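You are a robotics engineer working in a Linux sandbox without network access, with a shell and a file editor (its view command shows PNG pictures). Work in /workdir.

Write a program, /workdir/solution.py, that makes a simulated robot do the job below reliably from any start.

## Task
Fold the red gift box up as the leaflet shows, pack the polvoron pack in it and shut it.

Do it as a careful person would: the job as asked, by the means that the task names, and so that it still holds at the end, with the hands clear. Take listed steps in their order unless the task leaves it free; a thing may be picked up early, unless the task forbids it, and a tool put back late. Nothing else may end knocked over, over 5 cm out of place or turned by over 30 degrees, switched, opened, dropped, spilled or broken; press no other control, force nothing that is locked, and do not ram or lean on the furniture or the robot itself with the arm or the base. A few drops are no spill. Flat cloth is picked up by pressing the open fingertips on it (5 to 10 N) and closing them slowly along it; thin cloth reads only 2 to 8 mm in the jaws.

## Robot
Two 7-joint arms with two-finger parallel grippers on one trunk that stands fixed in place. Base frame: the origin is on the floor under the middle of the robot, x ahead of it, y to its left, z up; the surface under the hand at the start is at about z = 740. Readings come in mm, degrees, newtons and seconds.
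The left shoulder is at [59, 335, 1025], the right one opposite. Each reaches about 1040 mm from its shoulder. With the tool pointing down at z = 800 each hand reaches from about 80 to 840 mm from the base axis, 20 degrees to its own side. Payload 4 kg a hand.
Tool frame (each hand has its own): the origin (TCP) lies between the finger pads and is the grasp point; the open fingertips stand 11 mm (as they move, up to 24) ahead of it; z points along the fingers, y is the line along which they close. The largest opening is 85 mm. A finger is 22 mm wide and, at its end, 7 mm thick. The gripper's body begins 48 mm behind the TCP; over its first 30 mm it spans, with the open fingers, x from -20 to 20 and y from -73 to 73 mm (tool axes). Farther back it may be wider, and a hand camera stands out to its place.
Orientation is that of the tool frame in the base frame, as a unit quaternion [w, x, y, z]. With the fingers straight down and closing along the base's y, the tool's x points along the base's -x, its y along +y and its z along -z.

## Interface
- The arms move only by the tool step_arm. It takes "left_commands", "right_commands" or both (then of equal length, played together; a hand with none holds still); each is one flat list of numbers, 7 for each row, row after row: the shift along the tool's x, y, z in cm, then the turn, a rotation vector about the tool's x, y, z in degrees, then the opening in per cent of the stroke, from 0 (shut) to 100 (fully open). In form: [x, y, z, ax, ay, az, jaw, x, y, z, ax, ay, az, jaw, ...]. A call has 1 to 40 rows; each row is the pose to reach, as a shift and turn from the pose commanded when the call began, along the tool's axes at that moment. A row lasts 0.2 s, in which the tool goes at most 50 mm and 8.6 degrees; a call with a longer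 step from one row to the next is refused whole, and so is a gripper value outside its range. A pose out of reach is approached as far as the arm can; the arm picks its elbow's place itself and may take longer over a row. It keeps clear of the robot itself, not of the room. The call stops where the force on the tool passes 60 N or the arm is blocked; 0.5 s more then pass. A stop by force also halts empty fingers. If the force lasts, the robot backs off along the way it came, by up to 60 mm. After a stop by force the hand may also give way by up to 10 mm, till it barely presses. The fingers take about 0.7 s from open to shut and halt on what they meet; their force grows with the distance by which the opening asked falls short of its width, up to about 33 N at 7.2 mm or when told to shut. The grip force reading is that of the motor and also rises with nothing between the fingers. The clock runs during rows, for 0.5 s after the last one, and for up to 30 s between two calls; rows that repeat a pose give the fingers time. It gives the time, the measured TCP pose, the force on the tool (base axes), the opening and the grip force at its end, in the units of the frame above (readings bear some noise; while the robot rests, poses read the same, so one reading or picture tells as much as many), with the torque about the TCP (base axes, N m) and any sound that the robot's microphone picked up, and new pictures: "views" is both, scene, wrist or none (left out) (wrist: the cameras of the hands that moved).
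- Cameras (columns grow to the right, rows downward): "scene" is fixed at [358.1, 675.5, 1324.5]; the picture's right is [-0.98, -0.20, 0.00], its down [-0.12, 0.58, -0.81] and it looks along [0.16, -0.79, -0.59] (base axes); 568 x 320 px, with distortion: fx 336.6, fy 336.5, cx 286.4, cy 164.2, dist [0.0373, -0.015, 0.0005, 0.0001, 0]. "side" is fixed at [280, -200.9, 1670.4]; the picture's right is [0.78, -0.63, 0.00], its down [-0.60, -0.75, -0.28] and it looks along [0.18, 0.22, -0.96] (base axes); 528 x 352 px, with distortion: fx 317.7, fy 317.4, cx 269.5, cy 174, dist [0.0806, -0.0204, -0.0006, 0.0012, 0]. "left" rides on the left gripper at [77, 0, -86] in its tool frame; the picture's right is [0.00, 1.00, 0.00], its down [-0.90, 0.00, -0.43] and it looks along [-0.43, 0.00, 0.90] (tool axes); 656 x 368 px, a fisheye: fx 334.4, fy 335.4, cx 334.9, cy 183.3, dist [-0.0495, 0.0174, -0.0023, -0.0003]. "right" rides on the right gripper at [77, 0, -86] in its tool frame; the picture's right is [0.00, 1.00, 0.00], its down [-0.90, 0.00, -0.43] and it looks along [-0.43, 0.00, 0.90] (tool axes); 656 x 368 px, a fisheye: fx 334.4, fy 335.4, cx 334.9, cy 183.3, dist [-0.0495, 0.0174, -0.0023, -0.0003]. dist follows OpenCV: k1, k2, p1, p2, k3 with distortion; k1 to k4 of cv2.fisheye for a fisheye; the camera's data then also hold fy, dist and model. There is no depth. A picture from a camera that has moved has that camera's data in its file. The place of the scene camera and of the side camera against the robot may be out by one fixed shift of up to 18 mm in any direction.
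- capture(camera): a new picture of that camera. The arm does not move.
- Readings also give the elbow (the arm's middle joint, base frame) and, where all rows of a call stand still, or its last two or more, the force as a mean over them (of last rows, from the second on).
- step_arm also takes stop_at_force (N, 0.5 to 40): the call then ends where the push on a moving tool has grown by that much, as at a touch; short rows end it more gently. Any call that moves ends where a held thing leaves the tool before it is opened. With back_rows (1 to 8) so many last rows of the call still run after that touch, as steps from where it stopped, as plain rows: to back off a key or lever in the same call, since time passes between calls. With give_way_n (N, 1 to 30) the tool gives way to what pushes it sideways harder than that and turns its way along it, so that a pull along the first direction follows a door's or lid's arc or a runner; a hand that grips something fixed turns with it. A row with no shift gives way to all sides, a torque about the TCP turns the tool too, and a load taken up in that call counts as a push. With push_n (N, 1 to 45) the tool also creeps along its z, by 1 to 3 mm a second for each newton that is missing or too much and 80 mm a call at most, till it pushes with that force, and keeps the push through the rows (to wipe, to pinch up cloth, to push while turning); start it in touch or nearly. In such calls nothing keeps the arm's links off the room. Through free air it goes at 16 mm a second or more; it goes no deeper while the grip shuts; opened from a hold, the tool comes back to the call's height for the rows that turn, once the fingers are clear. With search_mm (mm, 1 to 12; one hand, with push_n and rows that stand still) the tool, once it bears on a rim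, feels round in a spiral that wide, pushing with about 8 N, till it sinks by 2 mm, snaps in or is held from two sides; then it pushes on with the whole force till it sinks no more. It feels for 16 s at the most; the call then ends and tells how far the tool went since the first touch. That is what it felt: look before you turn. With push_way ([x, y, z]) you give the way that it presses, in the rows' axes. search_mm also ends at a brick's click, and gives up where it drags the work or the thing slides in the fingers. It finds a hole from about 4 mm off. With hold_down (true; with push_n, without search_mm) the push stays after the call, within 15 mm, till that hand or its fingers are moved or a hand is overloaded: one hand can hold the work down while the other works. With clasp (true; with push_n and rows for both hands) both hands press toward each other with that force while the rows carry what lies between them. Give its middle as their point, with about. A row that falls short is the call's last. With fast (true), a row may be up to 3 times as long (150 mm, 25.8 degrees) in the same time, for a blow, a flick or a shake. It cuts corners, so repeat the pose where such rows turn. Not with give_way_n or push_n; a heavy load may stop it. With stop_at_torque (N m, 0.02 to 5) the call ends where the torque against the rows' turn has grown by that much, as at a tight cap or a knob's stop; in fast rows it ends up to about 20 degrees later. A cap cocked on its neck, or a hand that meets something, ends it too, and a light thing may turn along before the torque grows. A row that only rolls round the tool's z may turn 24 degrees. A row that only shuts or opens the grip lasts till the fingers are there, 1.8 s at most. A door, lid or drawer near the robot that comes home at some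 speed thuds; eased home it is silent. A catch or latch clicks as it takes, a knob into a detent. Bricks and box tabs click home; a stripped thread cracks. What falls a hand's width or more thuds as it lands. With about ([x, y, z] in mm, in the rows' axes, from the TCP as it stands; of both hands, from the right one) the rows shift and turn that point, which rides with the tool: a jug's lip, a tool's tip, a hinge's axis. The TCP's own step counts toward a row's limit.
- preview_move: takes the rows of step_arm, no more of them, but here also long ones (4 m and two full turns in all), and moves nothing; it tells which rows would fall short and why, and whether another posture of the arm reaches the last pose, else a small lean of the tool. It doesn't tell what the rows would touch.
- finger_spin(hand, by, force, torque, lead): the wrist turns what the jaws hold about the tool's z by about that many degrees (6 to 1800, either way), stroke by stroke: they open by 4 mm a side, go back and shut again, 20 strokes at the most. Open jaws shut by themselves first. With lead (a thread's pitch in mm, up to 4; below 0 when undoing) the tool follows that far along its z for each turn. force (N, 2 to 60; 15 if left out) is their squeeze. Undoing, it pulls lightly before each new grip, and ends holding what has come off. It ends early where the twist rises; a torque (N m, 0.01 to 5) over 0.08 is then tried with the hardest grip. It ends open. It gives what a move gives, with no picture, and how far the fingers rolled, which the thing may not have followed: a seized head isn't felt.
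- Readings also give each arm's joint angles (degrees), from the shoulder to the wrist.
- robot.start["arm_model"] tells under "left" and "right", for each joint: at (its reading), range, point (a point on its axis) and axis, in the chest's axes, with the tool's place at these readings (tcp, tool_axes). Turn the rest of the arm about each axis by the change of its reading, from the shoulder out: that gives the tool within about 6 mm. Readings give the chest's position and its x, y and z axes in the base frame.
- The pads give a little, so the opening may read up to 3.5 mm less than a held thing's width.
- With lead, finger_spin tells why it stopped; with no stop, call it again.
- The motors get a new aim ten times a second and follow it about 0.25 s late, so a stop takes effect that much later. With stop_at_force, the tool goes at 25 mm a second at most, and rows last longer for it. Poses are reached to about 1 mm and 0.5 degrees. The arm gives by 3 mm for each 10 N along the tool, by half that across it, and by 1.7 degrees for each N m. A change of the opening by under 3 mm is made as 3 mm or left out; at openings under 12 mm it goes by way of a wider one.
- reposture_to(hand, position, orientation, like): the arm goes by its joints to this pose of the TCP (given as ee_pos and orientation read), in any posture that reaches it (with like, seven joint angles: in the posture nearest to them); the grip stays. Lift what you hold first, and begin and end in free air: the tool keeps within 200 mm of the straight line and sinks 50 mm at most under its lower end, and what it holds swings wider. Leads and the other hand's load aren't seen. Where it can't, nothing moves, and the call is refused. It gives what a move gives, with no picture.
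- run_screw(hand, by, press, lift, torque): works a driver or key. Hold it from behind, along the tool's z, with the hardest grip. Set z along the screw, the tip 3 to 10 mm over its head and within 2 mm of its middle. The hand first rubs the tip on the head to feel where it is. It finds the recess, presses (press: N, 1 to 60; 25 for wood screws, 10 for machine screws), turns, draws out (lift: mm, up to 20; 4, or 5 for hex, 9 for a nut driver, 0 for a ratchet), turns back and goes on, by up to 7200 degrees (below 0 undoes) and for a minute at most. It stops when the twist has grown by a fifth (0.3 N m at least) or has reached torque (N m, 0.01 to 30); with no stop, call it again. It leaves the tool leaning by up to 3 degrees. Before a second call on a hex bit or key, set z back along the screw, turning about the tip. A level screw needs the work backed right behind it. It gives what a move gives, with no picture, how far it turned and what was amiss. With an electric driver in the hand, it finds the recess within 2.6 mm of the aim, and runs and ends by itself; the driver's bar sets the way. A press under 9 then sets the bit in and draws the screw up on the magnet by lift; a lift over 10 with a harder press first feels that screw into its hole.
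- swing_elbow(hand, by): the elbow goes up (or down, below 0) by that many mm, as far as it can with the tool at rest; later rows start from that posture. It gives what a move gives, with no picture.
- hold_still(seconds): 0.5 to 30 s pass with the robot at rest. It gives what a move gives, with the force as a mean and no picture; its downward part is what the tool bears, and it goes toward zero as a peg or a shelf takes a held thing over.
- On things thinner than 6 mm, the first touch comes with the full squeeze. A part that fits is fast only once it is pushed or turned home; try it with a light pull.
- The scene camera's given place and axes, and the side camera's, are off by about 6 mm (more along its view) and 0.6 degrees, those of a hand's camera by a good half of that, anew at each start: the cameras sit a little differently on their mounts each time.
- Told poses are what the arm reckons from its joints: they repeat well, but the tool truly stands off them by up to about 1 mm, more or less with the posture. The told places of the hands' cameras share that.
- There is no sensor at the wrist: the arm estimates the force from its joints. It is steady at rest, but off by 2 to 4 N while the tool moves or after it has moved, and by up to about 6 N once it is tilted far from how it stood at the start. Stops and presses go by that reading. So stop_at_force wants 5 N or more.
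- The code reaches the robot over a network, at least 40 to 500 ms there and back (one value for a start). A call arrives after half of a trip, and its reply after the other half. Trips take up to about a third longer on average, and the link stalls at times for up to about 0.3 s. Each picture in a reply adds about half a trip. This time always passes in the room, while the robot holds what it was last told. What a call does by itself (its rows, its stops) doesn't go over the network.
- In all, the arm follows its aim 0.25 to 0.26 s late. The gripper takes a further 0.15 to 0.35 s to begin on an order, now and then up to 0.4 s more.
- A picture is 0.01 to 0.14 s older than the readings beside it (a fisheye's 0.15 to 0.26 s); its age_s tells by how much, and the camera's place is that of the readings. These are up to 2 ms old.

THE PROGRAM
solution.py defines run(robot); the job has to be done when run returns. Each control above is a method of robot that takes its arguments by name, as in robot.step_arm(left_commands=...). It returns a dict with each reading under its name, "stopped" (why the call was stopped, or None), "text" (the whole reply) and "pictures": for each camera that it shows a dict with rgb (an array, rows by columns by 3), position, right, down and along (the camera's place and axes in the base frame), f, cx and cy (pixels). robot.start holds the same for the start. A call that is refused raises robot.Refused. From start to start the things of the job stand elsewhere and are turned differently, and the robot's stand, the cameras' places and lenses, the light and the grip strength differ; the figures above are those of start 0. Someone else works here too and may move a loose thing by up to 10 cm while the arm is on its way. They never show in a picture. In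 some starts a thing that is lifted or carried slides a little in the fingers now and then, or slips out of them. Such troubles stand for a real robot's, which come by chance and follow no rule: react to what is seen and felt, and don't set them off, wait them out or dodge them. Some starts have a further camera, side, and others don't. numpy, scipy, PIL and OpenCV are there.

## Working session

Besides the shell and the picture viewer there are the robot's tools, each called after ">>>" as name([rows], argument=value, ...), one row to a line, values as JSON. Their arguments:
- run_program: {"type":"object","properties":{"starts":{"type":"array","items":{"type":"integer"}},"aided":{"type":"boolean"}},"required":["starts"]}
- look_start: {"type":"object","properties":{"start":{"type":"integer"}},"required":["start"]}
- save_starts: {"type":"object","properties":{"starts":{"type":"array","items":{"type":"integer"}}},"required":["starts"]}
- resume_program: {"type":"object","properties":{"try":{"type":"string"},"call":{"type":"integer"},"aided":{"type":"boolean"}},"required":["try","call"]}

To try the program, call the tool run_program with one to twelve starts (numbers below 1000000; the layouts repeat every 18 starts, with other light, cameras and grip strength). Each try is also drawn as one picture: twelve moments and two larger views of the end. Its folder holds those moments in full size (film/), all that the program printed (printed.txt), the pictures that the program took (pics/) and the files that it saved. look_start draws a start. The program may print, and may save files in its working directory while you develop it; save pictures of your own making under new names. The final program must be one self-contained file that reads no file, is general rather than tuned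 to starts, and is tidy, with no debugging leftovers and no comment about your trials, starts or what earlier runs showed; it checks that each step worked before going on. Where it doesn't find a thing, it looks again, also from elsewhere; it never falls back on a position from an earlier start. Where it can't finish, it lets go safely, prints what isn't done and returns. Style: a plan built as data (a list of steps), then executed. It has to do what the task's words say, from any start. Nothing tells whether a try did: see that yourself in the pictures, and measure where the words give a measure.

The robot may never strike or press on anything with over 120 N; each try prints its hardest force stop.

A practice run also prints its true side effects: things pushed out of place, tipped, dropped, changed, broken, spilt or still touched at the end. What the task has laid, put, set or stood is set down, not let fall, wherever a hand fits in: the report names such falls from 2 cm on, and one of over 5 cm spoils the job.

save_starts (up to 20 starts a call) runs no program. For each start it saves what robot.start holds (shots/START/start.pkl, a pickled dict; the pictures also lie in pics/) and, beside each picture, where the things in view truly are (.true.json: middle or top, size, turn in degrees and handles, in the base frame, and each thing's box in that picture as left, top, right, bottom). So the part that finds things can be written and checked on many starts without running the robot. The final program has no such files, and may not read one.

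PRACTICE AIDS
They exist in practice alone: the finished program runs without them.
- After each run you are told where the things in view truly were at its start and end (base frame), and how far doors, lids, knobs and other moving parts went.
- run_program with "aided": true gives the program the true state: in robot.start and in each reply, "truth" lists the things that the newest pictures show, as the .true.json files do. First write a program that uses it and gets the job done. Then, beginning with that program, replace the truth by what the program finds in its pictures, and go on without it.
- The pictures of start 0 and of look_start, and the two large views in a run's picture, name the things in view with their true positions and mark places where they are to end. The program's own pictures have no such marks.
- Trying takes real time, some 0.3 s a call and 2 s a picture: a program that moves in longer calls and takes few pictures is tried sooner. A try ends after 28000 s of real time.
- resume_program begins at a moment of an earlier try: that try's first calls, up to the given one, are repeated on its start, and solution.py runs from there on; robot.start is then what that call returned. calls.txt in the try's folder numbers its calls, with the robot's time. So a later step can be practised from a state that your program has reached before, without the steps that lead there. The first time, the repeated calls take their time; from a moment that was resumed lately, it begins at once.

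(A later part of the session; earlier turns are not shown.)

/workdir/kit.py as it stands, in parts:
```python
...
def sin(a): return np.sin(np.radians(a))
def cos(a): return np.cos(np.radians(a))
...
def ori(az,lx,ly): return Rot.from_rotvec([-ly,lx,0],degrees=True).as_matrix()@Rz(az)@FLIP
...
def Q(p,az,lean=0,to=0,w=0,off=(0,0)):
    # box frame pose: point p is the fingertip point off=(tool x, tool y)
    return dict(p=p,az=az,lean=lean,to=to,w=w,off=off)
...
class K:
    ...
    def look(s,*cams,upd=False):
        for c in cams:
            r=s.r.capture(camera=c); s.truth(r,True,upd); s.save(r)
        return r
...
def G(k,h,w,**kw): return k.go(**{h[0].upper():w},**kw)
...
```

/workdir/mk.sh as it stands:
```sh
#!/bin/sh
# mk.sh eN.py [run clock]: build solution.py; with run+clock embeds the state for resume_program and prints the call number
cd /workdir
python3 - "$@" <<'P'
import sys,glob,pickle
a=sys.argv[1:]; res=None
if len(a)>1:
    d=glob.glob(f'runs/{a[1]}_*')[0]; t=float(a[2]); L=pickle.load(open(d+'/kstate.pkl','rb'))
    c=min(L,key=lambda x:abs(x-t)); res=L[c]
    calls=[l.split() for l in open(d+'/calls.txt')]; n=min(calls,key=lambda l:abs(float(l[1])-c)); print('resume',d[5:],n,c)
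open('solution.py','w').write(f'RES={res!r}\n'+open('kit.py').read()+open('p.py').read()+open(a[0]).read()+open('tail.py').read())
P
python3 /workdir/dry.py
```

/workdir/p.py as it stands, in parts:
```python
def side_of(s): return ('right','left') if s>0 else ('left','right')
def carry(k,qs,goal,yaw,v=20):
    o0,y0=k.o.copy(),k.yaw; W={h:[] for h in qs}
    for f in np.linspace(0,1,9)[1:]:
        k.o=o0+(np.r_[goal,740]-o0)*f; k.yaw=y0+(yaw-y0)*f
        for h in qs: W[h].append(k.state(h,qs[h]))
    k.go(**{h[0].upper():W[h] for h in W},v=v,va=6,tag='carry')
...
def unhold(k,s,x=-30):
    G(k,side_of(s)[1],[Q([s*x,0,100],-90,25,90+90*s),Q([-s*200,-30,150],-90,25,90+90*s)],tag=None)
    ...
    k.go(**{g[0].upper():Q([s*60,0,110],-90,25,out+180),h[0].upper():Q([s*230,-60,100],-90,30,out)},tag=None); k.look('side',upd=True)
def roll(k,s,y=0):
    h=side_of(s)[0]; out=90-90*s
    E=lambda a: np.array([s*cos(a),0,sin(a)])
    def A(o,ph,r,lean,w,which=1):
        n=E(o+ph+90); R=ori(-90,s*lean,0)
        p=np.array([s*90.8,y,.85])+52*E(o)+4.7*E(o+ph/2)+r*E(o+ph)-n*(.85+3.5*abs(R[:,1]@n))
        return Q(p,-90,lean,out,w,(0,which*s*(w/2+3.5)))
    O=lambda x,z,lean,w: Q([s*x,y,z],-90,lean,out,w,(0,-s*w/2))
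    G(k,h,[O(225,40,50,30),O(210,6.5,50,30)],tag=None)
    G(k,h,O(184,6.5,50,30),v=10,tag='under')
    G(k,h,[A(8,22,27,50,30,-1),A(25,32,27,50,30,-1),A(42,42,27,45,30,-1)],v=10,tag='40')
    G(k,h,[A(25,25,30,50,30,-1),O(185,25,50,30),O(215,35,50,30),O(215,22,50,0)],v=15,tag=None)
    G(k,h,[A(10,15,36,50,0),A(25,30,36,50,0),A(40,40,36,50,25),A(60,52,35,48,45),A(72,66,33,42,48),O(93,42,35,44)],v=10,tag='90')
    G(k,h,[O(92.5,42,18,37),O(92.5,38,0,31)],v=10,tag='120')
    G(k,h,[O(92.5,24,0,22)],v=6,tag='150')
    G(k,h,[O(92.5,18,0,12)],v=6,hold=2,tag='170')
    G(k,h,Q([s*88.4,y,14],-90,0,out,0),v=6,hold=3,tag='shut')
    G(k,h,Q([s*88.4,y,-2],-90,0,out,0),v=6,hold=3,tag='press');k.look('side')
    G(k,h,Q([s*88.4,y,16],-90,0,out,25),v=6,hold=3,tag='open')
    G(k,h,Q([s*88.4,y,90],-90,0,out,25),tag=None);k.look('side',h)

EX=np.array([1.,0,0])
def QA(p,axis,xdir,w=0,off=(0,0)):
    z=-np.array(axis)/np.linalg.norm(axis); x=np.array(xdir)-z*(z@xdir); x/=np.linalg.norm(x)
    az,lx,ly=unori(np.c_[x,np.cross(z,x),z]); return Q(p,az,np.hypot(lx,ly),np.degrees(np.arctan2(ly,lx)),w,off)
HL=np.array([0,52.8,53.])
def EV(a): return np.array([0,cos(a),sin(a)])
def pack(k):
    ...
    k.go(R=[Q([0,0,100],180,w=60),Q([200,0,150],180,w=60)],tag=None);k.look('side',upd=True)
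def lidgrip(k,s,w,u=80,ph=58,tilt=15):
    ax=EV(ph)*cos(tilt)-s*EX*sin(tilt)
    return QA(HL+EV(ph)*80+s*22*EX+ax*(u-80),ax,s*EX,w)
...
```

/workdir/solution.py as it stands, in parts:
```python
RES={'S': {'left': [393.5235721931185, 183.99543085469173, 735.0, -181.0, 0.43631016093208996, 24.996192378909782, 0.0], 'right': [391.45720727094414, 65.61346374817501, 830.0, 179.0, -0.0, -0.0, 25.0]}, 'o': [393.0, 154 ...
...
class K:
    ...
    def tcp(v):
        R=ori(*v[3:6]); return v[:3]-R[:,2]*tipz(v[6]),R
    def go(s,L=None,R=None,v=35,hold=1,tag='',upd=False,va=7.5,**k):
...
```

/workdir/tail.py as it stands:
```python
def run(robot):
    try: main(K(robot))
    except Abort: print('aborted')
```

View /workdir/runs/026_start4/film.png

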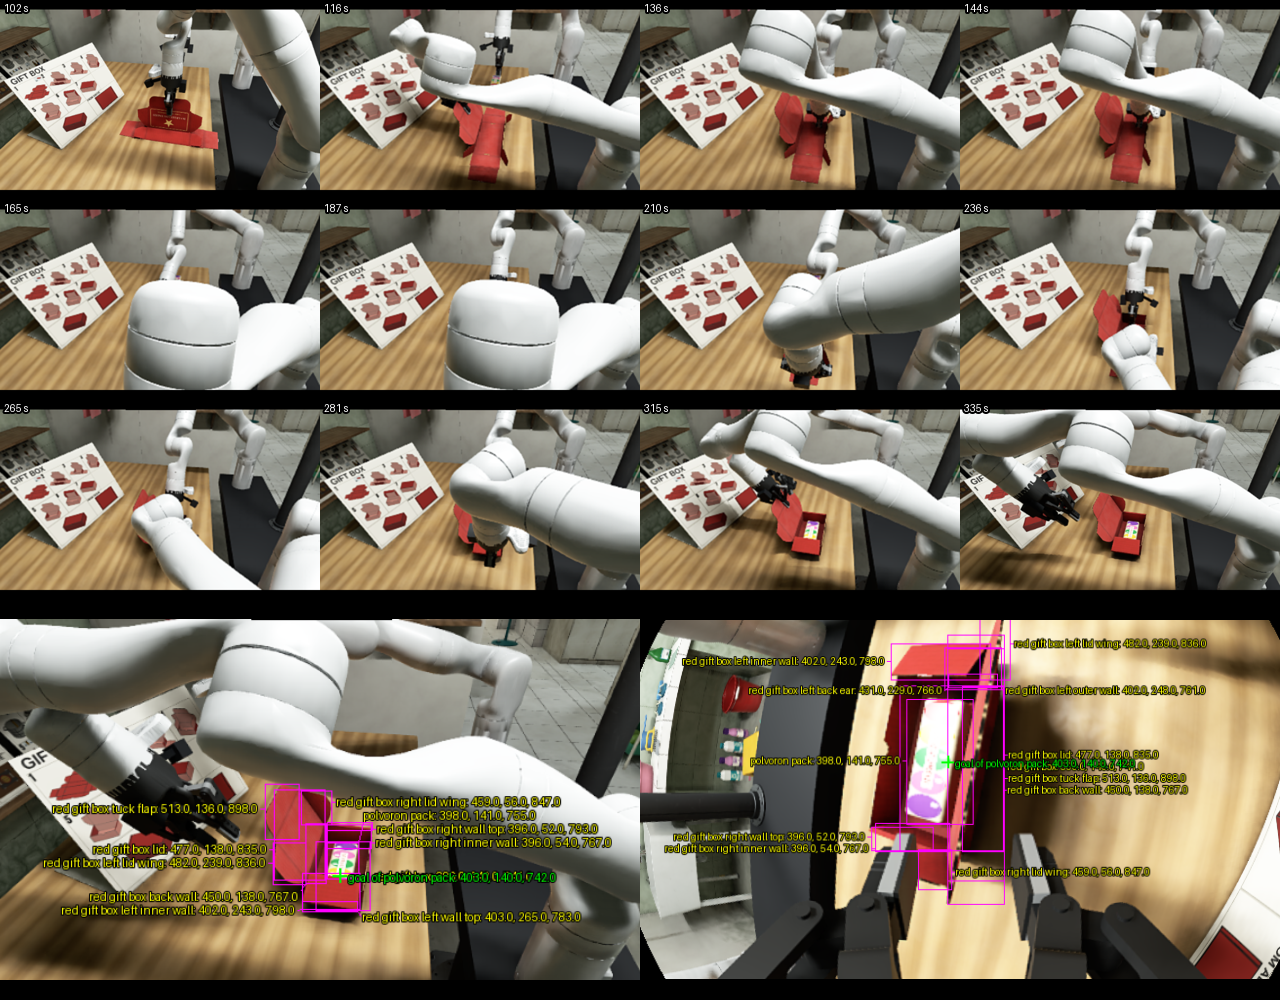

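```bash
cd /workdir && cat dry.py && cat > e17.py <<'E'
def main(k):
    s=-1;h='left';out=180;y=0
    O=lambda x,z,lean,w: Q([s*x,y,z],-90,lean,out,w,(0,-s*w/2))
    I=lambda x,z,lean,w: Q([s*x,y,z],-90,lean,out,w,(0,s*w/2))
    k.look('side')
    G(k,h,[O(92.5,24,0,22)],v=6,tag='150');k.look('side')
    G(k,h,[I(76,14,-4,19)],v=6,tag='a');k.look('side')
    G(k,h,[I(81,10,-8,16)],v=6,hold=2,tag='b');k.look('side')
    G(k,h,[I(84,8,-8,13)],v=6,hold=2,tag='c');k.look('side')
    G(k,h,[I(86,7,-8,13)],v=6,hold=2,tag='d');k.look('side')
    G(k,h,[I(87,4,-8,13)],v=6,hold=2,tag='e');k.look('side')
    G(k,h,[I(87,0,-8,13)],v=6,hold=2,tag='f');k.look('side')
E
./mk.sh e17.py 026 267.6
```

```text
# dry run of solution.py on a kinematic stand-in (catches exceptions and over-long rows)
import pickle,runpy,sys,os,io,contextlib,json,numpy as np
from scipy.spatial.transform import Rotation as Rot
st=pickle.load(open(f'/workdir/shots/{sys.argv[1] if len(sys.argv)>1 else 1}/start.pkl','rb'))
class F:
    Refused=Exception
    def __init__(s):
        s.start=dict(st); s.d=dict(st); s.n=0
        s.start['truth']=json.load(open(f'/workdir/shots/{sys.argv[1] if len(sys.argv)>1 else 1}/pics/000_side.true.json'))['things']
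    def rep(s): s.n+=1; return {**s.d,'text':'','stopped':None,'truth':s.start['truth']}
    def capture(s,camera): r=s.rep(); r.pop('clock'); return r
    def hold_still(s,seconds): return s.rep()
    def step_arm(s,**k):
        for h in('left','right'):
            c=k.get(h+'_commands')
            if not c: continue
            c=np.array(c).reshape(-1,7); assert len(c)<=40
            q=s.d[h+'_orientation']; R=Rot.from_quat([*q[1:],q[0]]); p=np.zeros(3); r=Rot.identity()
            for x in c:
                r2=Rot.from_rotvec(x[3:6],degrees=True); d=(r.inv()*r2).as_rotvec(degrees=True)
                assert np.linalg.norm(x[:3]-p)<=5.0001,('shift',h,x); assert np.linalg.norm(d)<=8.6 or (np.hypot(d[0],d[1])<.01 and abs(d[2])<=24),('turn',h,d)
                p=x[:3]; r=r2
            s.d[h+'_ee_pos']=list(np.array(s.d[h+'_ee_pos'])+R.apply(p*10)); q=(R*r).as_quat(); s.d[h+'_orientation']=[q[3],*q[:3]]; s.d[h+'_width']=c[-1,6]*.85
        s.d['clock']+=.2*len(k.get('left_commands') or k['right_commands'])/7+.8
        return s.rep()
os.chdir('/tmp'); f=F(); o=io.StringIO()
with contextlib.redirect_stdout(o): runpy.run_path('/workdir/solution.py')['run'](f)
print('dry ok',f.n,'calls',round(f.d['clock']),'s')
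resume 026_start4 ['124', '267.6', 's', 'step_arm'] 267.6
dry ok 15 calls 10 s
```

>>> resume_program(try="026_start4", call=124, aided=true)

```text
start 4: the program ran to its end; ended at 280 s after 15 calls; force stops 0; side effects: gift box is still touched; gift box left inner is still touched; gift box right roll is still touched; picture: runs/027_start4/film.png
truly, at the start (base frame, mm): red gift box middle [383.0, 96.0, 741.0], turned -90.0 degrees; polvoron pack middle [426.0, -288.0, 753.0], turned -91.0 degrees; red gift box inside top [387.0, 96.0, 742.0], turned -90.0 degrees; red gift box left lid wing middle [537.0, 198.0, 741.0], turned to 0.0 degrees (shut 90.0, open 0.0); red gift box left back ear middle [458.0, 207.0, 741.0], turned to 0.0 degrees (shut 90.0, open 0.0); red gift box lid middle [536.0, 96.0, 741.0], turned to -0.0 degrees (shut 90.0, open 0.0); red gift box back wall middle [460.0, 96.0, 741.0], turned to -0.0 degrees (shut 90.0, open 0.0); red gift box tuck flap middle [608.0, 96.0, 741.0], turned to -0.0 degrees (shut 90.0, open 0.0); red gift box left outer wall middle [383.0, 213.0, 741.0], turned to -0.0 degrees (shut 90.0, open 0.0); red gift box left wall top middle [383.0, 242.0, 741.0], turned to -0.0 degrees (shut 90.0, open 0.0); red gift box left inner wall middle [383.0, 269.0, 741.0], turned to -0.0 degrees (shut 90.0, open 0.0); red gift box right inner wall middle [382.0, -76.0, 741.0], turned to -0.0 degrees (shut 90.0, open 0.0); red gift box right lid wing middle [537.0, -6.0, 741.0], turned to 0.0 degrees (shut 90.0, open 0.0); red gift box right wall top middle [382.0, -49.0, 741.0], turned to -0.0 degrees (shut 90.0, open 0.0); red gift box right back ear middle [458.0, -14.0, 741.0], turned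 to 0.0 degrees (shut 90.0, open 0.0); red gift box left front ear middle [308.0, 207.0, 741.0], turned to -0.0 degrees (shut 90.0, open 0.0)
truly, at the end (base frame, mm): red gift box middle [396.0, 148.0, 741.0], turned -90.0 degrees; polvoron pack middle [426.0, -288.0, 753.0], turned -91.0 degrees; red gift box inside top [400.0, 148.0, 742.0], turned -90.0 degrees; red gift box left outer wall middle [396.0, 238.0, 767.0], turned to 90.2 degrees (shut 90.0, open 0.0); red gift box left inner wall middle [396.0, 234.0, 770.0], turned to 119.2 degrees (shut 90.0, open 0.0); red gift box left wall top middle [396.0, 236.0, 794.0], turned to 60.6 degrees (shut 90.0, open 0.0); red gift box left front ear middle [366.0, 236.0, 766.0], turned to 89.7 degrees (shut 90.0, open 0.0); red gift box left back ear middle [426.0, 236.0, 766.0], turned to 89.7 degrees (shut 90.0, open 0.0); red gift box right inner wall middle [396.0, 61.0, 767.0], turned to 83.1 degrees (shut 90.0, open 0.0); red gift box right wall top middle [396.0, 59.0, 793.0], turned to 97.2 degrees (shut 90.0, open 0.0); red gift box right outer wall middle [396.0, 57.0, 767.0], turned to 89.5 degrees (shut 90.0, open 0.0); red gift box right back ear middle [426.0, 59.0, 766.0], turned to 89.4 degrees (shut 90.0, open 0.0); red gift box back wall middle [448.0, 148.0, 767.0], turned to 88.1 degrees (shut 90.0, open 0.0); red gift box right front ear middle [366.0, 59.0, 766.0], turned to 89.4 degrees (shut 90.0, open 0.0); red gift box front wall middle [344.0, 148.0, 767.0], turned to 88.1 degrees (shut 90.0, open 0.0); red gift box lid middle [475.0, 147.0, 836.0], turned to -29.5 degrees (shut 90.0, open 0.0)
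truly, parts that move: red gift box left lid wing turns from 90 (shut) to 0 (open) degrees: 0 at the start, 0 to 0.2 on the way, 0.2 at the end; red gift box left back ear turns from 90 (shut) to 0 (open) degrees: 0 at the start, -41.4 to 148.2 on the way, 89.7 at the end; red gift box lid turns from 90 (shut) to 0 (open) degrees: -0 at the start, -30 to -0 on the way, -29.5 at the end; red gift box back wall turns from 90 (shut) to 0 (open) degrees: -0 at the start, -0 to 88.5 on the way, 88.1 at the end; red gift box tuck flap turns from 90 (shut) to 0 (open) degrees: -0 at the start, -0 to 7.6 on the way, 7.6 at the end; red gift box left outer wall turns from 90 (shut) to 0 (open) degrees: -0 at the start, -0 to 90.6 on the way, 90.2 at the end; red gift box left wall top turns from 90 (shut) to 0 (open) degrees: -0 at the start, -0.1 to 62.6 on the way, 60.6 at the end; red gift box left inner wall turns from 90 (shut) to 0 (open) degrees: -0 at the start, -0 to 136 on the way, 119.2 at the end
   T: B=88 F=88 LBe=89 LFe=89 Li=100 Lo=88 Lt=25 RBe=89 RFe=89 Ri=82 Ro=90 Rt=98 box [396.0, 148.0, 741.0] yaw -90.0 tilt 0
   T: B=88 F=88 LBe=89 LFe=89 Li=100 Lo=88 Lt=25 RBe=89 RFe=89 Ri=82 Ro=90 Rt=98 box [396.0, 148.0, 741.0] yaw -90.0 tilt 0
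150 t269.9 L[-81.5  -0.4  23.4] F[ 2 -1 -1] w22 j7 97  
   T: B=88 F=88 LBe=89 LFe=89 Li=130 Lo=89 Lt=21 RBe=89 RFe=89 Ri=82 Ro=90 Rt=98 box [396.0, 148.0, 741.0] yaw -90.0 tilt 0
a t271.5 L[-85.1   0.2  15.1] F[-2  1  1] w20 j7 94  
   T: B=88 F=88 LBe=90 LFe=90 Li=136 Lo=91 Lt=28 RBe=89 RFe=89 Ri=82 Ro=90 Rt=98 box [396.0, 148.0, 741.0] yaw -90.0 tilt 0
b t273.1 L[-88.8  -0.4  10.7] F[1 1 1] w17 j7 92  
   T: B=88 F=88 LBe=90 LFe=90 Li=132 Lo=91 Lt=40 RBe=89 RFe=89 Ri=82 Ro=90 Rt=98 box [396.0, 148.0, 741.0] yaw -90.0 tilt 0
c t274.6 L[-90.2  -0.2   9.1] F[0 0 2] w13 j7 92  
   T: B=88 F=88 LBe=90 LFe=90 Li=129 Lo=91 Lt=48 RBe=89 RFe=89 Ri=82 Ro=90 Rt=98 box [396.0, 148.0, 741.0] yaw -90.0 tilt 0 lid=-30
d t276.2 L[-92.    0.2   7.8] F[1 1 1] w13 j7 92  
   T: B=88 F=88 LBe=90 LFe=90 Li=127 Lo=91 Lt=52 RBe=89 RFe=89 Ri=82 Ro=90 Rt=98 box [396.0, 148.0, 741.0] yaw -90.0 tilt 0 lid=-30
e t277.8 L[-92.1   0.1   5.4] F[3 0 2] w14 j7 92  
   T: B=88 F=88 LBe=90 LFe=90 Li=126 Lo=91 Lt=53 RBe=89 RFe=89 Ri=82 Ro=90 Rt=98 box [396.0, 148.0, 741.0] yaw -90.0 tilt 0 lid=-30
f t279.4 L[-91.9  -0.1   2.9] F[ 2 -1  7] w13 j7 92  
   T: B=88 F=88 LBe=90 LFe=90 Li=118 Lo=90 Lt=61 RBe=89 RFe=89 Ri=83 Ro=90 Rt=97 box [396.0, 148.0, 741.0] yaw -90.0 tilt 0 lid=-30
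```

```bash
cd /workdir && python3 - <<'E'
s=open('p.py').read()
a=s.index("def roll("); b=s.index("EX=np.array")
s=s[:a]+'''def roll(k,s,y=0,first=True,dbg=False):
    h=side_of(s)[0]; out=90-90*s
    E=lambda a: np.array([s*cos(a),0,sin(a)])
    def A(o,ph,r,lean,w,which=1):
        n=E(o+ph+90); R=ori(-90,s*lean,0)
        p=np.array([s*90.8,y,.85])+52*E(o)+4.7*E(o+ph/2)+r*E(o+ph)-n*(.85+3.5*abs(R[:,1]@n))
        return Q(p,-90,lean,out,w,(0,which*s*(w/2+3.5)))
    O=lambda x,z,lean,w: Q([s*x,y,z],-90,lean,out,w,(0,-s*w/2))
    I=lambda x,z,lean,w: Q([s*x,y,z],-90,lean,out,w,(0,s*w/2))
    lk=lambda: dbg and k.look('side')
    if first:
        G(k,h,[O(225,40,50,30),O(210,6.5,50,30)],tag=None)
        G(k,h,O(184,6.5,50,30),v=10,tag='under')
        G(k,h,[A(8,22,27,50,30,-1),A(25,32,27,50,30,-1),A(42,42,27,45,30,-1)],v=10,tag='40')
    G(k,h,[A(25,25,30,50,30,-1),O(185,25,50,30),O(215,35,50,30),O(215,22,50,0)],v=15,tag=None);lk()
    G(k,h,[A(10,15,36,50,0),A(25,30,36,50,0),A(45,35,30,50,0),A(70,30,20,48,0),A(89,35,14,40,0)],v=10,tag='up');lk()
    G(k,h,[O(87,62,15,0),O(86,50,-5,0)],v=6,hold=2,tag='iron');lk()
    G(k,h,[O(88,62,10,0),O(115,70,30,0),O(150,45,45,44)],v=15,tag=None);lk()
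    G(k,h,[A(60,62,35,45,45),A(72,70,33,42,48),O(93,42,35,44)],v=10,tag='90');lk()
    G(k,h,[O(92.5,42,18,37),O(92.5,38,0,31)],v=10,tag='120');lk()
    G(k,h,[O(92.5,24,0,22)],v=6,tag='150');lk()
    G(k,h,[I(81,12,-8,16)],v=6,hold=2,tag='b');lk()
    G(k,h,[I(86,10,-8,13)],v=6,hold=2,tag='d');lk()
    G(k,h,Q([s*88.4,y,14],-90,0,out,0),v=6,hold=3,tag='shut');lk()
    G(k,h,Q([s*88.4,y,-2],-90,0,out,0),v=6,hold=3,tag='press');lk()
    G(k,h,Q([s*88.4,y,16],-90,0,out,25),v=6,hold=3,tag='open')
    G(k,h,Q([s*88.4,y,90],-90,0,out,25),tag=None);k.look('side')

'''+s[b:]
open('p.py','w').write(s)
E
cat > e17.py <<'E'
def main(k):
    roll(k,-1,first=False,dbg=True)
E
sed -i "s/out.append(f\"box {t\['centre'\]} yaw {t\['yaw'\]} tilt {t\['tilt'\]}\")/out.append(f\"box{t['centre'][0]:.0f},{t['centre'][1]:.0f},{t['yaw']:.0f}\"+(f\" tilt {t['tilt']}\" if t['tilt'] else ''))/" kit.py
./mk.sh e17.py 026 256.9
```

```text
resume 026_start4 ['121', '256.9', 's', 'step_arm'] 256.9
dry ok 25 calls 30 s
```

>>> resume_program(try="026_start4", call=121, aided=true)

```text
start 4: the program ran to its end; ended at 291 s after 25 calls; force stops 0; side effects: gift box right roll is still touched; picture: runs/028_start4/film.png
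truly, at the start (base frame, mm): red gift box middle [383.0, 96.0, 741.0], turned -90.0 degrees; polvoron pack middle [426.0, -288.0, 753.0], turned -91.0 degrees; red gift box inside top [387.0, 96.0, 742.0], turned -90.0 degrees; red gift box left lid wing middle [537.0, 198.0, 741.0], turned to 0.0 degrees (shut 90.0, open 0.0); red gift box left back ear middle [458.0, 207.0, 741.0], turned to 0.0 degrees (shut 90.0, open 0.0); red gift box lid middle [536.0, 96.0, 741.0], turned to -0.0 degrees (shut 90.0, open 0.0); red gift box back wall middle [460.0, 96.0, 741.0], turned to -0.0 degrees (shut 90.0, open 0.0); red gift box tuck flap middle [608.0, 96.0, 741.0], turned to -0.0 degrees (shut 90.0, open 0.0); red gift box left outer wall middle [383.0, 213.0, 741.0], turned to -0.0 degrees (shut 90.0, open 0.0); red gift box left wall top middle [383.0, 242.0, 741.0], turned to -0.0 degrees (shut 90.0, open 0.0); red gift box left inner wall middle [383.0, 269.0, 741.0], turned to -0.0 degrees (shut 90.0, open 0.0); red gift box right inner wall middle [382.0, -76.0, 741.0], turned to -0.0 degrees (shut 90.0, open 0.0); red gift box right lid wing middle [537.0, -6.0, 741.0], turned to 0.0 degrees (shut 90.0, open 0.0); red gift box right wall top middle [382.0, -49.0, 741.0], turned to -0.0 degrees (shut 90.0, open 0.0); red gift box right back ear middle [458.0, -14.0, 741.0], turned to 0.0 degrees (shut 90.0, open 0.0); red gift box left front ear middle [308.0, 207.0, 741.0], turned to -0.0 degrees (shut 90.0, open 0.0)
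truly, at the end (base frame, mm): red gift box middle [396.0, 147.0, 741.0], turned -90.0 degrees; polvoron pack middle [426.0, -288.0, 753.0], turned -91.0 degrees; red gift box inside top [400.0, 147.0, 742.0], turned -90.0 degrees; red gift box right inner wall middle [396.0, 61.0, 767.0], turned to 82.0 degrees (shut 90.0, open 0.0); red gift box right wall top middle [396.0, 58.0, 793.0], turned to 98.1 degrees (shut 90.0, open 0.0); red gift box right outer wall middle [396.0, 56.0, 767.0], turned to 89.5 degrees (shut 90.0, open 0.0); red gift box left wall top middle [396.0, 236.0, 794.0], turned to 92.4 degrees (shut 90.0, open 0.0); red gift box right back ear middle [425.0, 58.0, 766.0], turned to 89.4 degrees (shut 90.0, open 0.0); red gift box back wall middle [447.0, 147.0, 768.0], turned to 88.9 degrees (shut 90.0, open 0.0); red gift box right front ear middle [366.0, 59.0, 766.0], turned to 89.4 degrees (shut 90.0, open 0.0); red gift box front wall middle [345.0, 147.0, 767.0], turned to 89.1 degrees (shut 90.0, open 0.0); red gift box left lid wing middle [474.0, 248.0, 838.0], turned to 0.2 degrees (shut 90.0, open 0.0); red gift box left inner wall middle [396.0, 233.0, 768.0], turned to 86.8 degrees (shut 90.0, open 0.0); red gift box left outer wall middle [396.0, 238.0, 768.0], turned to 89.5 degrees (shut 90.0, open 0.0); red gift box left front ear middle [367.0, 236.0, 767.0], turned to 89.4 degrees (shut 90.0, open 0.0); red gift box left back ear middle [426.0, 236.0, 767.0], turned to 89.4 degrees (shut 90.0, open 0.0)
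truly, parts that move: red gift box left lid wing turns from 90 (shut) to 0 (open) degrees: 0 at the start, 0 to 0.2 on the way, 0.2 at the end; red gift box left back ear turns from 90 (shut) to 0 (open) degrees: 0 at the start, -41.4 to 148.2 on the way, 89.4 at the end; red gift box lid turns from 90 (shut) to 0 (open) degrees: -0 at the start, -30 to -0 on the way, -29.6 at the end; red gift box back wall turns from 90 (shut) to 0 (open) degrees: -0 at the start, -0 to 88.9 on the way, 88.9 at the end; red gift box tuck flap turns from 90 (shut) to 0 (open) degrees: -0 at the start, -0 to 7.6 on the way, 7.6 at the end; red gift box left outer wall turns from 90 (shut) to 0 (open) degrees: -0 at the start, -0 to 90.1 on the way, 89.5 at the end; red gift box left wall top turns from 90 (shut) to 0 (open) degrees: -0 at the start, -0.1 to 100.6 on the way, 92.4 at the end; red gift box left inner wall turns from 90 (shut) to 0 (open) degrees: -0 at the start, -0 to 106.7 on the way, 86.8 at the end
   T: B=87 F=87 LBe=83 LFe=84 Li=31 Lo=42 Lt=8 RBe=90 RFe=90 Ri=83 Ro=90 Rt=97 box396,148,-90
   T: B=88 F=88 LBe=77 Li=18 Lo=18 Lt=1 RBe=89 RFe=89 Ri=82 Ro=90 Rt=98 box396,148,-90 lid=-30
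up t265.1 L[-86.6   0.7  67.8] F[-4 -2  1] w0 j7 135  
   T: B=88 F=88 LBe=90 LFe=90 Li=24 Lo=90 Lt=5 RBe=89 RFe=89 Ri=82 Ro=90 Rt=98 box396,148,-90
iron t267.9 L[-85.8   1.2  53.2] F[-3 -2  6] w0 j7 99  
   T: B=88 F=88 LBe=89 LFe=89 Li=22 Lo=87 Lt=86 RBe=89 RFe=89 Ri=82 Ro=90 Rt=98 box396,148,-90
   T: B=88 F=88 LBe=85 LFe=85 Li=19 Lo=46 Lt=43 RBe=89 RFe=89 Ri=82 Ro=90 Rt=98 box396,147,-90
90 t273.7 L[-75.3   0.6  54.7] F[-3 -1 -1] w43 j7 129  
   T: B=88 F=88 LBe=89 LFe=89 Li=22 Lo=86 Lt=53 RBe=89 RFe=89 Ri=82 Ro=90 Rt=98 box396,147,-90
120 t276.1 L[-77.2   1.   38.7] F[ 0 -1  1] w32 j7 99  
   T: B=88 F=88 LBe=89 LFe=89 Li=34 Lo=88 Lt=88 RBe=89 RFe=89 Ri=82 Ro=90 Rt=98 box396,147,-90
150 t277.8 L[-81.2   0.7  24.9] F[ 0 -1  2] w22 j7 98  
   T: B=88 F=88 LBe=89 LFe=89 Li=50 Lo=89 Lt=101 RBe=89 RFe=89 Ri=82 Ro=90 Rt=98 box396,147,-90
b t279.8 L[-84.8   1.   19.1] F[ 4 -1 14] w20 j7 94  
   T: B=88 F=88 LBe=90 LFe=90 Li=65 Lo=90 Lt=98 RBe=89 RFe=89 Ri=82 Ro=90 Rt=98 box396,147,-90
d t281.9 L[-88.    1.5  16.9] F[ 5 -2 17] w16 j7 94  
   T: B=88 F=88 LBe=89 LFe=89 Li=94 Lo=89 Lt=79 RBe=89 RFe=89 Ri=82 Ro=90 Rt=98 box396,147,-90
shut t284.4 L[-88.    1.3  15.4] F[0 1 5] w6 j7 98  
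   T: B=88 F=88 LBe=90 LFe=90 Li=107 Lo=90 Lt=74 RBe=89 RFe=89 Ri=82 Ro=90 Rt=98 box396,147,-90
press t286.5 L[-87.9   2.    8.7] F[-2  0 28] w6 j7 96  heard: click
   T: B=88 F=88 LBe=90 LFe=90 Li=86 Lo=90 Lt=94 RBe=89 RFe=89 Ri=82 Ro=90 Rt=98 box396,147,-90
open t288.7 L[-88.4   0.8  16.4] F[0 0 0] w25 j7 98  
   T: B=89 F=89 LBe=89 LFe=89 Li=87 Lo=90 Lt=92 RBe=89 RFe=89 Ri=82 Ro=90 Rt=98 box396,147,-90
```

```bash
cd /workdir
python3 - <<'E'
import pickle,numpy as np
for i in range(18):
    s=pickle.load(open(f'shots/{i}/start.pkl','rb'))
    if i==0:
        print([k for k in s]); 
        for h in('left','right'): print(h,s['arm_model'][h])
        print(s['text'][:1500])
    print(i,s['chest position'],np.round(s['chest axes'],3).tolist(),s['left_ee_pos'],s['right_ee_pos'])
E
```

```text
['stopped', 'text', 'clock', 'left_ee_pos', 'left_orientation', 'left_contact_force', 'left_moment', 'left_width', 'left_grasp_force', 'left_joint angles', 'left_elbow', 'right_ee_pos', 'right_orientation', 'right_contact_force', 'right_moment', 'right_width', 'right_grasp_force', 'right_joint angles', 'right_elbow', 'chest position', 'chest axes', 'pictures', 'arm_model']
left {'at': [-5.79, 26.03, -35.79, 77.93, 15.08, 80.72, 150.38], 'range': [[-175.0, 175.0], [-126.0, 126.0], [-175.0, 175.0], [2.0, 145.0], [-175.0, 175.0], [-117.0, 117.0], [-175.0, 175.0]], 'point': [[60.0, 330.0, -128.4], [59.5, 335.3, 0.0], [150.7, 351.0, 189.0], [239.7, 354.8, 379.7], [415.8, 247.7, 347.9], [506.6, 195.9, 331.0], [506.7, 195.7, 163.5]], 'axis': [[0.0, 0.0, -1.0], [-0.101, 0.9949, 0.0], [0.4367, 0.0443, 0.8985], [0.4409, 0.8601, -0.2567], [0.8582, -0.4877, -0.1603], [0.4941, 0.8694, 0.0002], [0.001, -0.0003, -1.0]], 'slides': [False, False, False, False, False, False, False], 'tcp': [506.8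, 195.7, 21.5], 'tool_axes': [[-1.0, -0.0002, -0.001], [-0.0002, 1.0, -0.0003], [0.001, -0.0003, -1.0]]}
right {'at': [-23.97, 31.08, -64.23, 78.38, 27.69, 87.2, 141.91], 'range': [[-175.0, 175.0], [-126.0, 126.0], [-175.0, 175.0], [2.0, 145.0], [-175.0, 175.0], [-117.0, 117.0], [-175.0, 175.0]], 'point': [[60.0, -330.0, -128.4], [57.8, -334.9, 0.0], [154.5, -384.9, 180.2], [250.4, -424.5, 363.3], [410.9, -291.6, 356.4], [494.2, -226.3, 351.4], [494.2, -225.9, 183.9]], 'axis': [[0.0, 0.0, 1.0], [0.4063, 0.9137, 0.0], [-0.4718, 0.2098, -0.8564], [-0.5281, 0.7106, 0.465], [-0.7866, -0.6156, 0.0474], [-0.6163, 0.7875, 0.0009], [-0.0006, -0.0017, 1.0]], 'slides': [False, False, False, False, False, False, False], 'tcp': [494.2, -225.6, 41.9], 'tool_axes': [[-1.0, 0.0007, -0.0006], [0.0007, 1.0, 0.0017], [0.0006, 0.0017, -1.0]]}
clock: 0.0
left_ee_pos: [506.7, 195.9, 1046.2]
left_orientation: [0.001, 0.0, 1.0, 0.0]
left_contact_force: [0.0, 0.0, 0.0]
left_moment: [0.0, 0.0, 0.0]
left_width: 85.3
left_grasp_force: 0.0
left_joint angles: [-5.8, 26.0, -35.8, 77.9, 15.1, 80.7, 150.4]
left_elbow: [239.9, 355.0, 1405.0]
right_ee_pos: [494.4, -225.3, 1066.6]
right_orientation: [0.0, 0.0, 1.0, 0.001]
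right_contact_force: [0.0, 0.0, 0.0]
right_moment: [0.0, 0.0, 0.0]
right_width: 85.3
right_grasp_force: 0.0
right_joint angles: [-24.0, 31.1, -64.2, 78.4, 27.7, 87.2, 141.9]
right_elbow: [251.0, -423.9, 1388.1]
chest position: [0.0, -0.0, 1024.7]
chest axes: [[1.0, 0.0004, 0.0], [-0.0004, 1.0, 0.0], [0.0, 0.0, 1.0]]
0 [0.0, -0.0, 1024.7] [[1.0, 0.0, 0.0], [-0.0, 1.0, 0.0], [0.0, 0.0, 1.0]] [506.7, 195.9, 1046.2] [494.4, -225.3, 1066.6]
1 [-0.0, 0.0, 1024.8] [[1.0, 0.0, 0.0], [0.0, 1.0, 0.0], [0.0, 0.0, 1.0]] [479.4, 255.8, 1018.1] [453.1, -78.5, 1049.6]
2 [0.2, -0.1, 1025.0] [[1.0, 0.0, 0.0], [0.0, 1.0, 0.0], [0.0, 0.0, 1.0]] [503.9, 416.5, 1045.0] [375.4, -26.6, 1082.2]
3 [-0.1, -0.0, 1024.8] [[1.0, 0.0, 0.0], [0.0, 1.0, 0.0], [0.0, 0.0, 1.0]] [473.1, 593.8, 1027.2] [373.8, 39.6, 1023.4]
4 [0.0, -0.1, 1024.8] [[1.0, 0.0, 0.0], [0.0, 1.0, 0.0], [0.0, 0.0, 1.0]] [512.3, 182.3, 1037.7] [509.3, -274.9, 989.5]
5 [0.1, -0.0, 1025.0] [[1.0, 0.0, 0.0], [-0.0, 1.0, 0.0], [0.0, 0.0, 1.0]] [464.1, 282.7, 1071.0] [442.3, -125.5, 1050.7]
6 [0.0, 0.0, 1024.9] [[1.0, 0.0, 0.0], [-0.0, 1.0, 0.0], [0.0, 0.0, 1.0]] [519.5, 379.9, 1039.1] [457.3, -50.1, 977.9]
7 [-0.1, 0.0, 1024.9] [[1.0, 0.0, 0.0], [-0.0, 1.0, 0.0], [0.0, 0.0, 1.0]] [504.7, 371.5, 1018.9] [529.1, -123.4, 1011.2]
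8 [0.0, -0.1, 1024.7] [[1.0, 0.0, 0.0], [-0.0, 1.0, 0.0], [0.0, 0.0, 1.0]] [544.0, 436.5, 993.0] [451.0, -91.2, 1035.2]
9 [-0.1, 0.0, 1025.0] [[1.0, 0.0, 0.0], [0.0, 1.0, 0.0], [0.0, 0.0, 1.0]] [538.6, 403.6, 997.7] [454.0, -70.0, 1041.9]
10 [-0.1, -0.1, 1024.7] [[1.0, 0.0, 0.0], [-0.0, 1.0, 0.0], [0.0, 0.0, 1.0]] [499.9, 212.1, 1009.3] [499.5, -213.9, 1029.3]
11 [-0.1, -0.2, 1024.9] [[1.0, 0.0, 0.0], [-0.0, 1.0, 0.0], [0.0, 0.0, 1.0]] [461.2, 288.5, 1055.1] [451.3, -89.2, 1054.7]
12 [-0.2, -0.1, 1024.7] [[1.0, 0.0, 0.0], [-0.0, 1.0, 0.0], [0.0, 0.0, 1.0]] [412.6, 524.5, 1082.8] [376.7, 6.3, 1031.9]
13 [0.0, -0.1, 1024.8] [[1.0, 0.0, 0.0], [0.0, 1.0, 0.0], [0.0, 0.0, 1.0]] [533.4, 537.3, 1008.5] [376.4, -18.7, 1041.2]
14 [0.1, 0.2, 1024.8] [[1.0, 0.0, 0.0], [0.0, 1.0, 0.0], [0.0, 0.0, 1.0]] [481.7, 578.1, 1021.1] [376.0, 12.5, 1042.5]
15 [-0.0, 0.0, 1024.9] [[1.0, 0.0, 0.0], [-0.0, 1.0, 0.0], [0.0, 0.0, 1.0]] [485.8, 244.6, 988.1] [428.2, -167.3, 1072.3]
16 [-0.0, 0.3, 1025.0] [[1.0, 0.0, 0.0], [0.0, 1.0, 0.0], [0.0, 0.0, 1.0]] [437.5, 322.7, 1079.6] [374.3, -37.2, 1025.0]
17 [0.0, 0.2, 1024.7] [[1.0, 0.0, 0.0], [-0.0, 1.0, 0.0], [0.0, 0.0, 1.0]] [519.7, 159.9, 1005.9] [472.3, -269.1, 1078.1]
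```

```bash
cd /workdir && python3 - <<'E'
s=open('dry.py').read()
s=s.replace("""                p=x[:3]; r=r2
""","""                p=x[:3]; r=r2
                T=np.array(s.d[h+'_ee_pos'])+R.apply(p*10); z=(R*r).apply([0,0,1.]); W=T-309.5*z; S=np.array([59,335 if h=='left' else -335,1025.]); D=np.linalg.norm(W-S); u=(W-S)/D
                a=(420**2-314**2+D*D)/(2*D); up=np.array([0,0,1.])-u*u[2]; up/=np.linalg.norm(up); E=S+u*a+up*np.sqrt(max(0,420**2-a*a)); j6=np.degrees(np.arccos(np.clip((W-E)@z/314,-1,1)))
                if D<270 or D>715 or j6>112: warn[(s.n,h)]=f"call {s.n} {h} D {D:.0f} j6 {j6:.0f} W {W.round()}"
""")
s=s.replace("class F:","warn={}\nclass F:")
s=s.replace("s.start['truth']=json","""src=open('/workdir/solution.py').readline(); RES=eval(src[4:]) if src.startswith('RES=') else None
        if RES:
            K=runpy.run_path('/workdir/solution.py')['K']
            for h in('left','right'):
                p,R=K.tcp(np.array(RES['S'][h])); q=Rot.from_matrix(R).as_quat(); s.d[h+'_ee_pos']=list(p); s.d[h+'_orientation']=[q[3],*q[:3]]
        s.start['truth']=json""")
s=s.replace("'truth':s.start['truth']}","'truth':[t for t in s.start['truth'] if t['name']!='red gift box']}")
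s+="for w in warn.values(): print(w)\n"
open('dry.py','w').write(s)
s=open('p.py').read()
s=s.replace("""    G(k,h,[I(81,12,-8,16)],v=6,hold=2,tag='b');lk()
    G(k,h,[I(86,10,-8,13)],v=6,hold=2,tag='d');lk()
""","""    G(k,h,[O(92.5,17,0,20),O(92.5,19,0,12)],v=6,hold=2,tag='170');lk()
""")
a=s.index("def lidgrip(")
s=s[:a]+'''def lidgrip(s,ph,w,u=0,tilt=15):
    ax=EV(ph)*cos(tilt)-s*EX*sin(tilt)
    return QA(HL+EV(ph)*82+s*22*EX+ax*u,ax,s*EX,w)
def axes(q): return ori(q['az'],q['lean']*cos(q['to']),q['lean']*sin(q['to']))
def touch(q,p,m,gap=0):
    # shut fingertip of orientation q touches point p of a face, pushing along m
    R=axes(q); return dict(q,p=p-m*(.85+gap)-R[:,1]*7*np.clip(3*R[:,1]@m,-1,1)-R[:,0]*11*np.clip(3*R[:,0]@m,-1,1))
def mv(q,*d): return dict(q,p=q['p']+np.array(d,float))
def pinchlid(k,s,ph):
    g=side_of(s)[1]
    G(k,g,[mv(lidgrip(s,ph+10,55,80),0,-20,20),lidgrip(s,ph,55,75),lidgrip(s,ph,55)],tag=None); G(k,g,lidgrip(s,ph,0),hold=3,tag='pinch')
def wing(k,s,ph,top=180,r=32,u=66):
    h,g=side_of(s); e=EV(ph); n=EV(ph+90); X=s*EX
    H=HL+X*82.4+e*u
    def P(t,gap=0):
        b=np.interp(t,[60,170],[0,25]); ax=(e*cos(45)+X*sin(45))*cos(b)+n*sin(b)
        return touch(QA(H,ax,n),H+(X*cos(t)+n*sin(t))*r,-X*sin(t)+n*cos(t),gap)
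    a=P(0,10); G(k,h,[mv(a,s*70,0,30),mv(a,s*40,0,0),a],tag=None)
    G(k,h,[P(t) for t in range(0,top+1,15)],v=10,tag='wing'); k.look('side')
    b=P(75); G(k,h,[P(t) for t in range(top-15,74,-15)]+[mv(b,s*50,0,10),mv(b,s*100,0,50)],v=20,tag=None)
def wings(k):
    pinchlid(k,1,58)
    k.go(L=[lidgrip(1,70,0),lidgrip(1,84,0)],v=12,tag='up')
    carry(k,dict(left=lidgrip(1,84,0)),(400,60),-90);k.look('side',upd=True)
    wing(k,1,84)
    k.go(L=lidgrip(1,84,40),hold=3,tag=None); a=lidgrip(1,84,40,85); k.go(L=[a,mv(a,-190,0,0)],tag=None); k.look('side',upd=True)
    pinchlid(k,-1,80)
    wing(k,-1,80)
    k.go(R=[lidgrip(-1,a,0) for a in (95,110,125,138)],v=12,tag='fold');k.look('side')
'''
open('p.py','w').write(s)
E
cat > e18.py <<'E'
def main(k):
    k.go(L=Q([-200,-30,150],-90,25,180),tag=None);unhold(k,-1);k.look('side',upd=True)
    pack(k);wings(k);k.look('scene','left')
E
./mk.sh e18.py 028 291
```

```text
resume 028_start4 ['146', '290.4', 's', 'capture'] 290.5
dry ok 34 calls 76 s
```

>>> resume_program(try="028_start4", call=146, aided=true)

```text
start 4: the program ran to its end; ended at 371 s after 34 calls; force stops 0; side effects: gift box lid is still touched; gift box flap is still touched; picture: runs/029_start4/film.png
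truly, at the start (base frame, mm): red gift box middle [383.0, 96.0, 741.0], turned -90.0 degrees; polvoron pack middle [426.0, -288.0, 753.0], turned -91.0 degrees; red gift box inside top [387.0, 96.0, 742.0], turned -90.0 degrees; red gift box left lid wing middle [537.0, 198.0, 741.0], turned to 0.0 degrees (shut 90.0, open 0.0); red gift box left back ear middle [458.0, 207.0, 741.0], turned to 0.0 degrees (shut 90.0, open 0.0); red gift box lid middle [536.0, 96.0, 741.0], turned to -0.0 degrees (shut 90.0, open 0.0); red gift box back wall middle [460.0, 96.0, 741.0], turned to -0.0 degrees (shut 90.0, open 0.0); red gift box tuck flap middle [608.0, 96.0, 741.0], turned to -0.0 degrees (shut 90.0, open 0.0); red gift box left outer wall middle [383.0, 213.0, 741.0], turned to -0.0 degrees (shut 90.0, open 0.0); red gift box left wall top middle [383.0, 242.0, 741.0], turned to -0.0 degrees (shut 90.0, open 0.0); red gift box left inner wall middle [383.0, 269.0, 741.0], turned to -0.0 degrees (shut 90.0, open 0.0); red gift box right inner wall middle [382.0, -76.0, 741.0], turned to -0.0 degrees (shut 90.0, open 0.0); red gift box right lid wing middle [537.0, -6.0, 741.0], turned to 0.0 degrees (shut 90.0, open 0.0); red gift box right wall top middle [382.0, -49.0, 741.0], turned to -0.0 degrees (shut 90.0, open 0.0); red gift box right back ear middle [458.0, -14.0, 741.0], turned to 0.0 degrees (shut 90.0, open 0.0); red gift box left front ear middle [308.0, 207.0, 741.0], turned to -0.0 degrees (shut 90.0, open 0.0)
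truly, at the end (base frame, mm): red gift box middle [405.0, 58.0, 741.0], turned -91.0 degrees; polvoron pack middle [398.0, 57.0, 755.0], turned -90.0 degrees; red gift box inside top [409.0, 58.0, 742.0], turned -91.0 degrees; red gift box tuck flap middle [364.0, 58.0, 875.0], turned to 1.1 degrees (shut 90.0, open 0.0); red gift box lid middle [418.0, 57.0, 827.0], turned to 46.2 degrees (shut 90.0, open 0.0); red gift box left lid wing middle [405.0, 139.0, 813.0], turned to 92.1 degrees (shut 90.0, open 0.0); red gift box front wall middle [354.0, 58.0, 767.0], turned to 89.5 degrees (shut 90.0, open 0.0); red gift box left wall top middle [407.0, 146.0, 793.0], turned to 92.3 degrees (shut 90.0, open 0.0); red gift box right lid wing middle [403.0, -24.0, 813.0], turned to 91.4 degrees (shut 90.0, open 0.0); red gift box left inner wall middle [407.0, 143.0, 767.0], turned to 86.9 degrees (shut 90.0, open 0.0); red gift box left outer wall middle [407.0, 149.0, 767.0], turned to 89.5 degrees (shut 90.0, open 0.0); red gift box back wall middle [456.0, 57.0, 767.0], turned to 91.5 degrees (shut 90.0, open 0.0); red gift box right wall top middle [404.0, -31.0, 793.0], turned to 96.0 degrees (shut 90.0, open 0.0); red gift box right inner wall middle [404.0, -28.0, 767.0], turned to 83.2 degrees (shut 90.0, open 0.0); red gift box right front ear middle [375.0, -31.0, 765.0], turned to 89.4 degrees (shut 90.0, open 0.0); red gift box right outer wall middle [404.0, -33.0, 767.0], turned to 89.5 degrees (shut 90.0, open 0.0)
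truly, parts that move: red gift box left lid wing turns from 90 (shut) to 0 (open) degrees: 0 at the start, 0 to 172 on the way, 92.1 at the end; red gift box left back ear turns from 90 (shut) to 0 (open) degrees: 0 at the start, 0 to 89.6 on the way, 89.5 at the end; red gift box lid turns from 90 (shut) to 0 (open) degrees: -0 at the start, -31.9 to 46.3 on the way, 46.2 at the end; red gift box back wall turns from 90 (shut) to 0 (open) degrees: -0 at the start, -0 to 91.5 on the way, 91.5 at the end; red gift box tuck flap turns from 90 (shut) to 0 (open) degrees: -0 at the start, -0 to 10.6 on the way, 1.1 at the end; red gift box left outer wall turns from 90 (shut) to 0 (open) degrees: -0 at the start, -0 to 90.1 on the way, 89.5 at the end; red gift box left wall top turns from 90 (shut) to 0 (open) degrees: -0 at the start, -0 to 100.6 on the way, 92.3 at the end; red gift box left inner wall turns from 90 (shut) to 0 (open) degrees: -0 at the start, -0 to 106.7 on the way, 86.9 at the end
   T: B=89 F=89 LBe=89 LFe=89 Li=87 Lo=90 Lt=92 RBe=89 RFe=89 Ri=82 Ro=90 Rt=98 box396,147,-90
   T: LBe=89 LFe=89 Li=87 Lo=90 Lt=92 RBe=89 RFe=89 Ri=83 Ro=90 Rt=97 box396,141,-92 lid=-30
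   T: LBe=89 LFe=89 Li=87 Lo=90 Lt=92 RBe=89 RFe=89 Ri=83 Ro=90 Rt=97 box396,141,-92 lid=-30
at t300.3 R[ 0.6  0.2 11.1] F[0 1 1] w80 j7 58  
grip t302.0 R[ 0.6 -0.1 11.3] F[ 0  0 -2] w52 j7 59  
6.0
up t303.7 R[  0.1   0.  120.7] F[ 0  1 -2] w52 j7 67  
over t307.8 R[ 0.5 -0.1 30.3] F[0 0 0] w52 j7 19  
down t309.4 R[ 0.2 -0.7 12.7] F[0 1 0] w52 j7 18  
open t311.0 R[-0.  -0.7 12.8] F[0 0 2] w60 j7 18  
   T: LBe=89 LFe=89 Li=87 Lo=90 Lt=92 RBe=89 RFe=89 Ri=83 Ro=90 Rt=96 box401,142,-93 lid=-30
pinch t321.4 L[ 21.7  97.  122.7] F[-3 -2  1] w2 j7 55  
up t323.3 L[ 22.2  61.6 135.2] F[ 0 -1  2] w2 j7 52  
carry t325.8 L[ 20.6  61.8 135.3] F[-5  1  3] w2 j7 42  
   T: B=91 F=89 LBe=89 Lt=92 RBe=89 RFe=89 Ri=83 Ro=90 Rt=96 box400,61,-91 lid=-8 tk=3
wing t335.4 R[ 48.   46.1 115.6] F[ 2 -6 -1] w0 j7 132  
   T: B=90 F=89 LBe=89 Lt=92 RBe=89 RFe=89 Ri=83 Ro=90 Rt=96 Rw=172 box402,60,-90 lid=-8 tk=2
   T: LBe=89 Li=87 Lo=90 Lt=92 RBe=90 RFe=89 Ri=83 Ro=90 Rt=96 Rw=92 box402,59,-90 lid=-18 tk=10
pinch t352.7 R[-21.8  66.6 133.6] F[0 0 0] w2 j7 43  
wing t361.7 L[-46.8  51.4 116.2] F[-2 -6  1] w0 j7 113  
   T: B=91 F=90 LBe=89 LFe=89 Li=87 Lo=90 Lt=92 Lw=172 RBe=89 Rt=96 Rw=92 box406,58,-91 lid=-11 tk=1
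fold t370.4 R[-21.3  -9.4 108.4] F[ 2 -2  2] w2 j7 -74  
   T: B=92 F=90 LBe=90 LFe=89 Li=87 Lo=90 Lt=92 Lw=92 Ri=83 Rt=96 Rw=91 box405,57,-91 lid=46 tk=1
   T: B=92 F=90 LBe=90 LFe=89 Li=87 Lo=90 Lt=92 Lw=92 Ri=83 Rt=96 Rw=91 box405,58,-91 lid=46 tk=1
   T: B=92 F=90 LBe=90 LFe=89 Li=87 Lo=90 Lt=92 Lw=92 Ri=83 Rt=96 Rw=91 box405,58,-91 lid=46 tk=1
```

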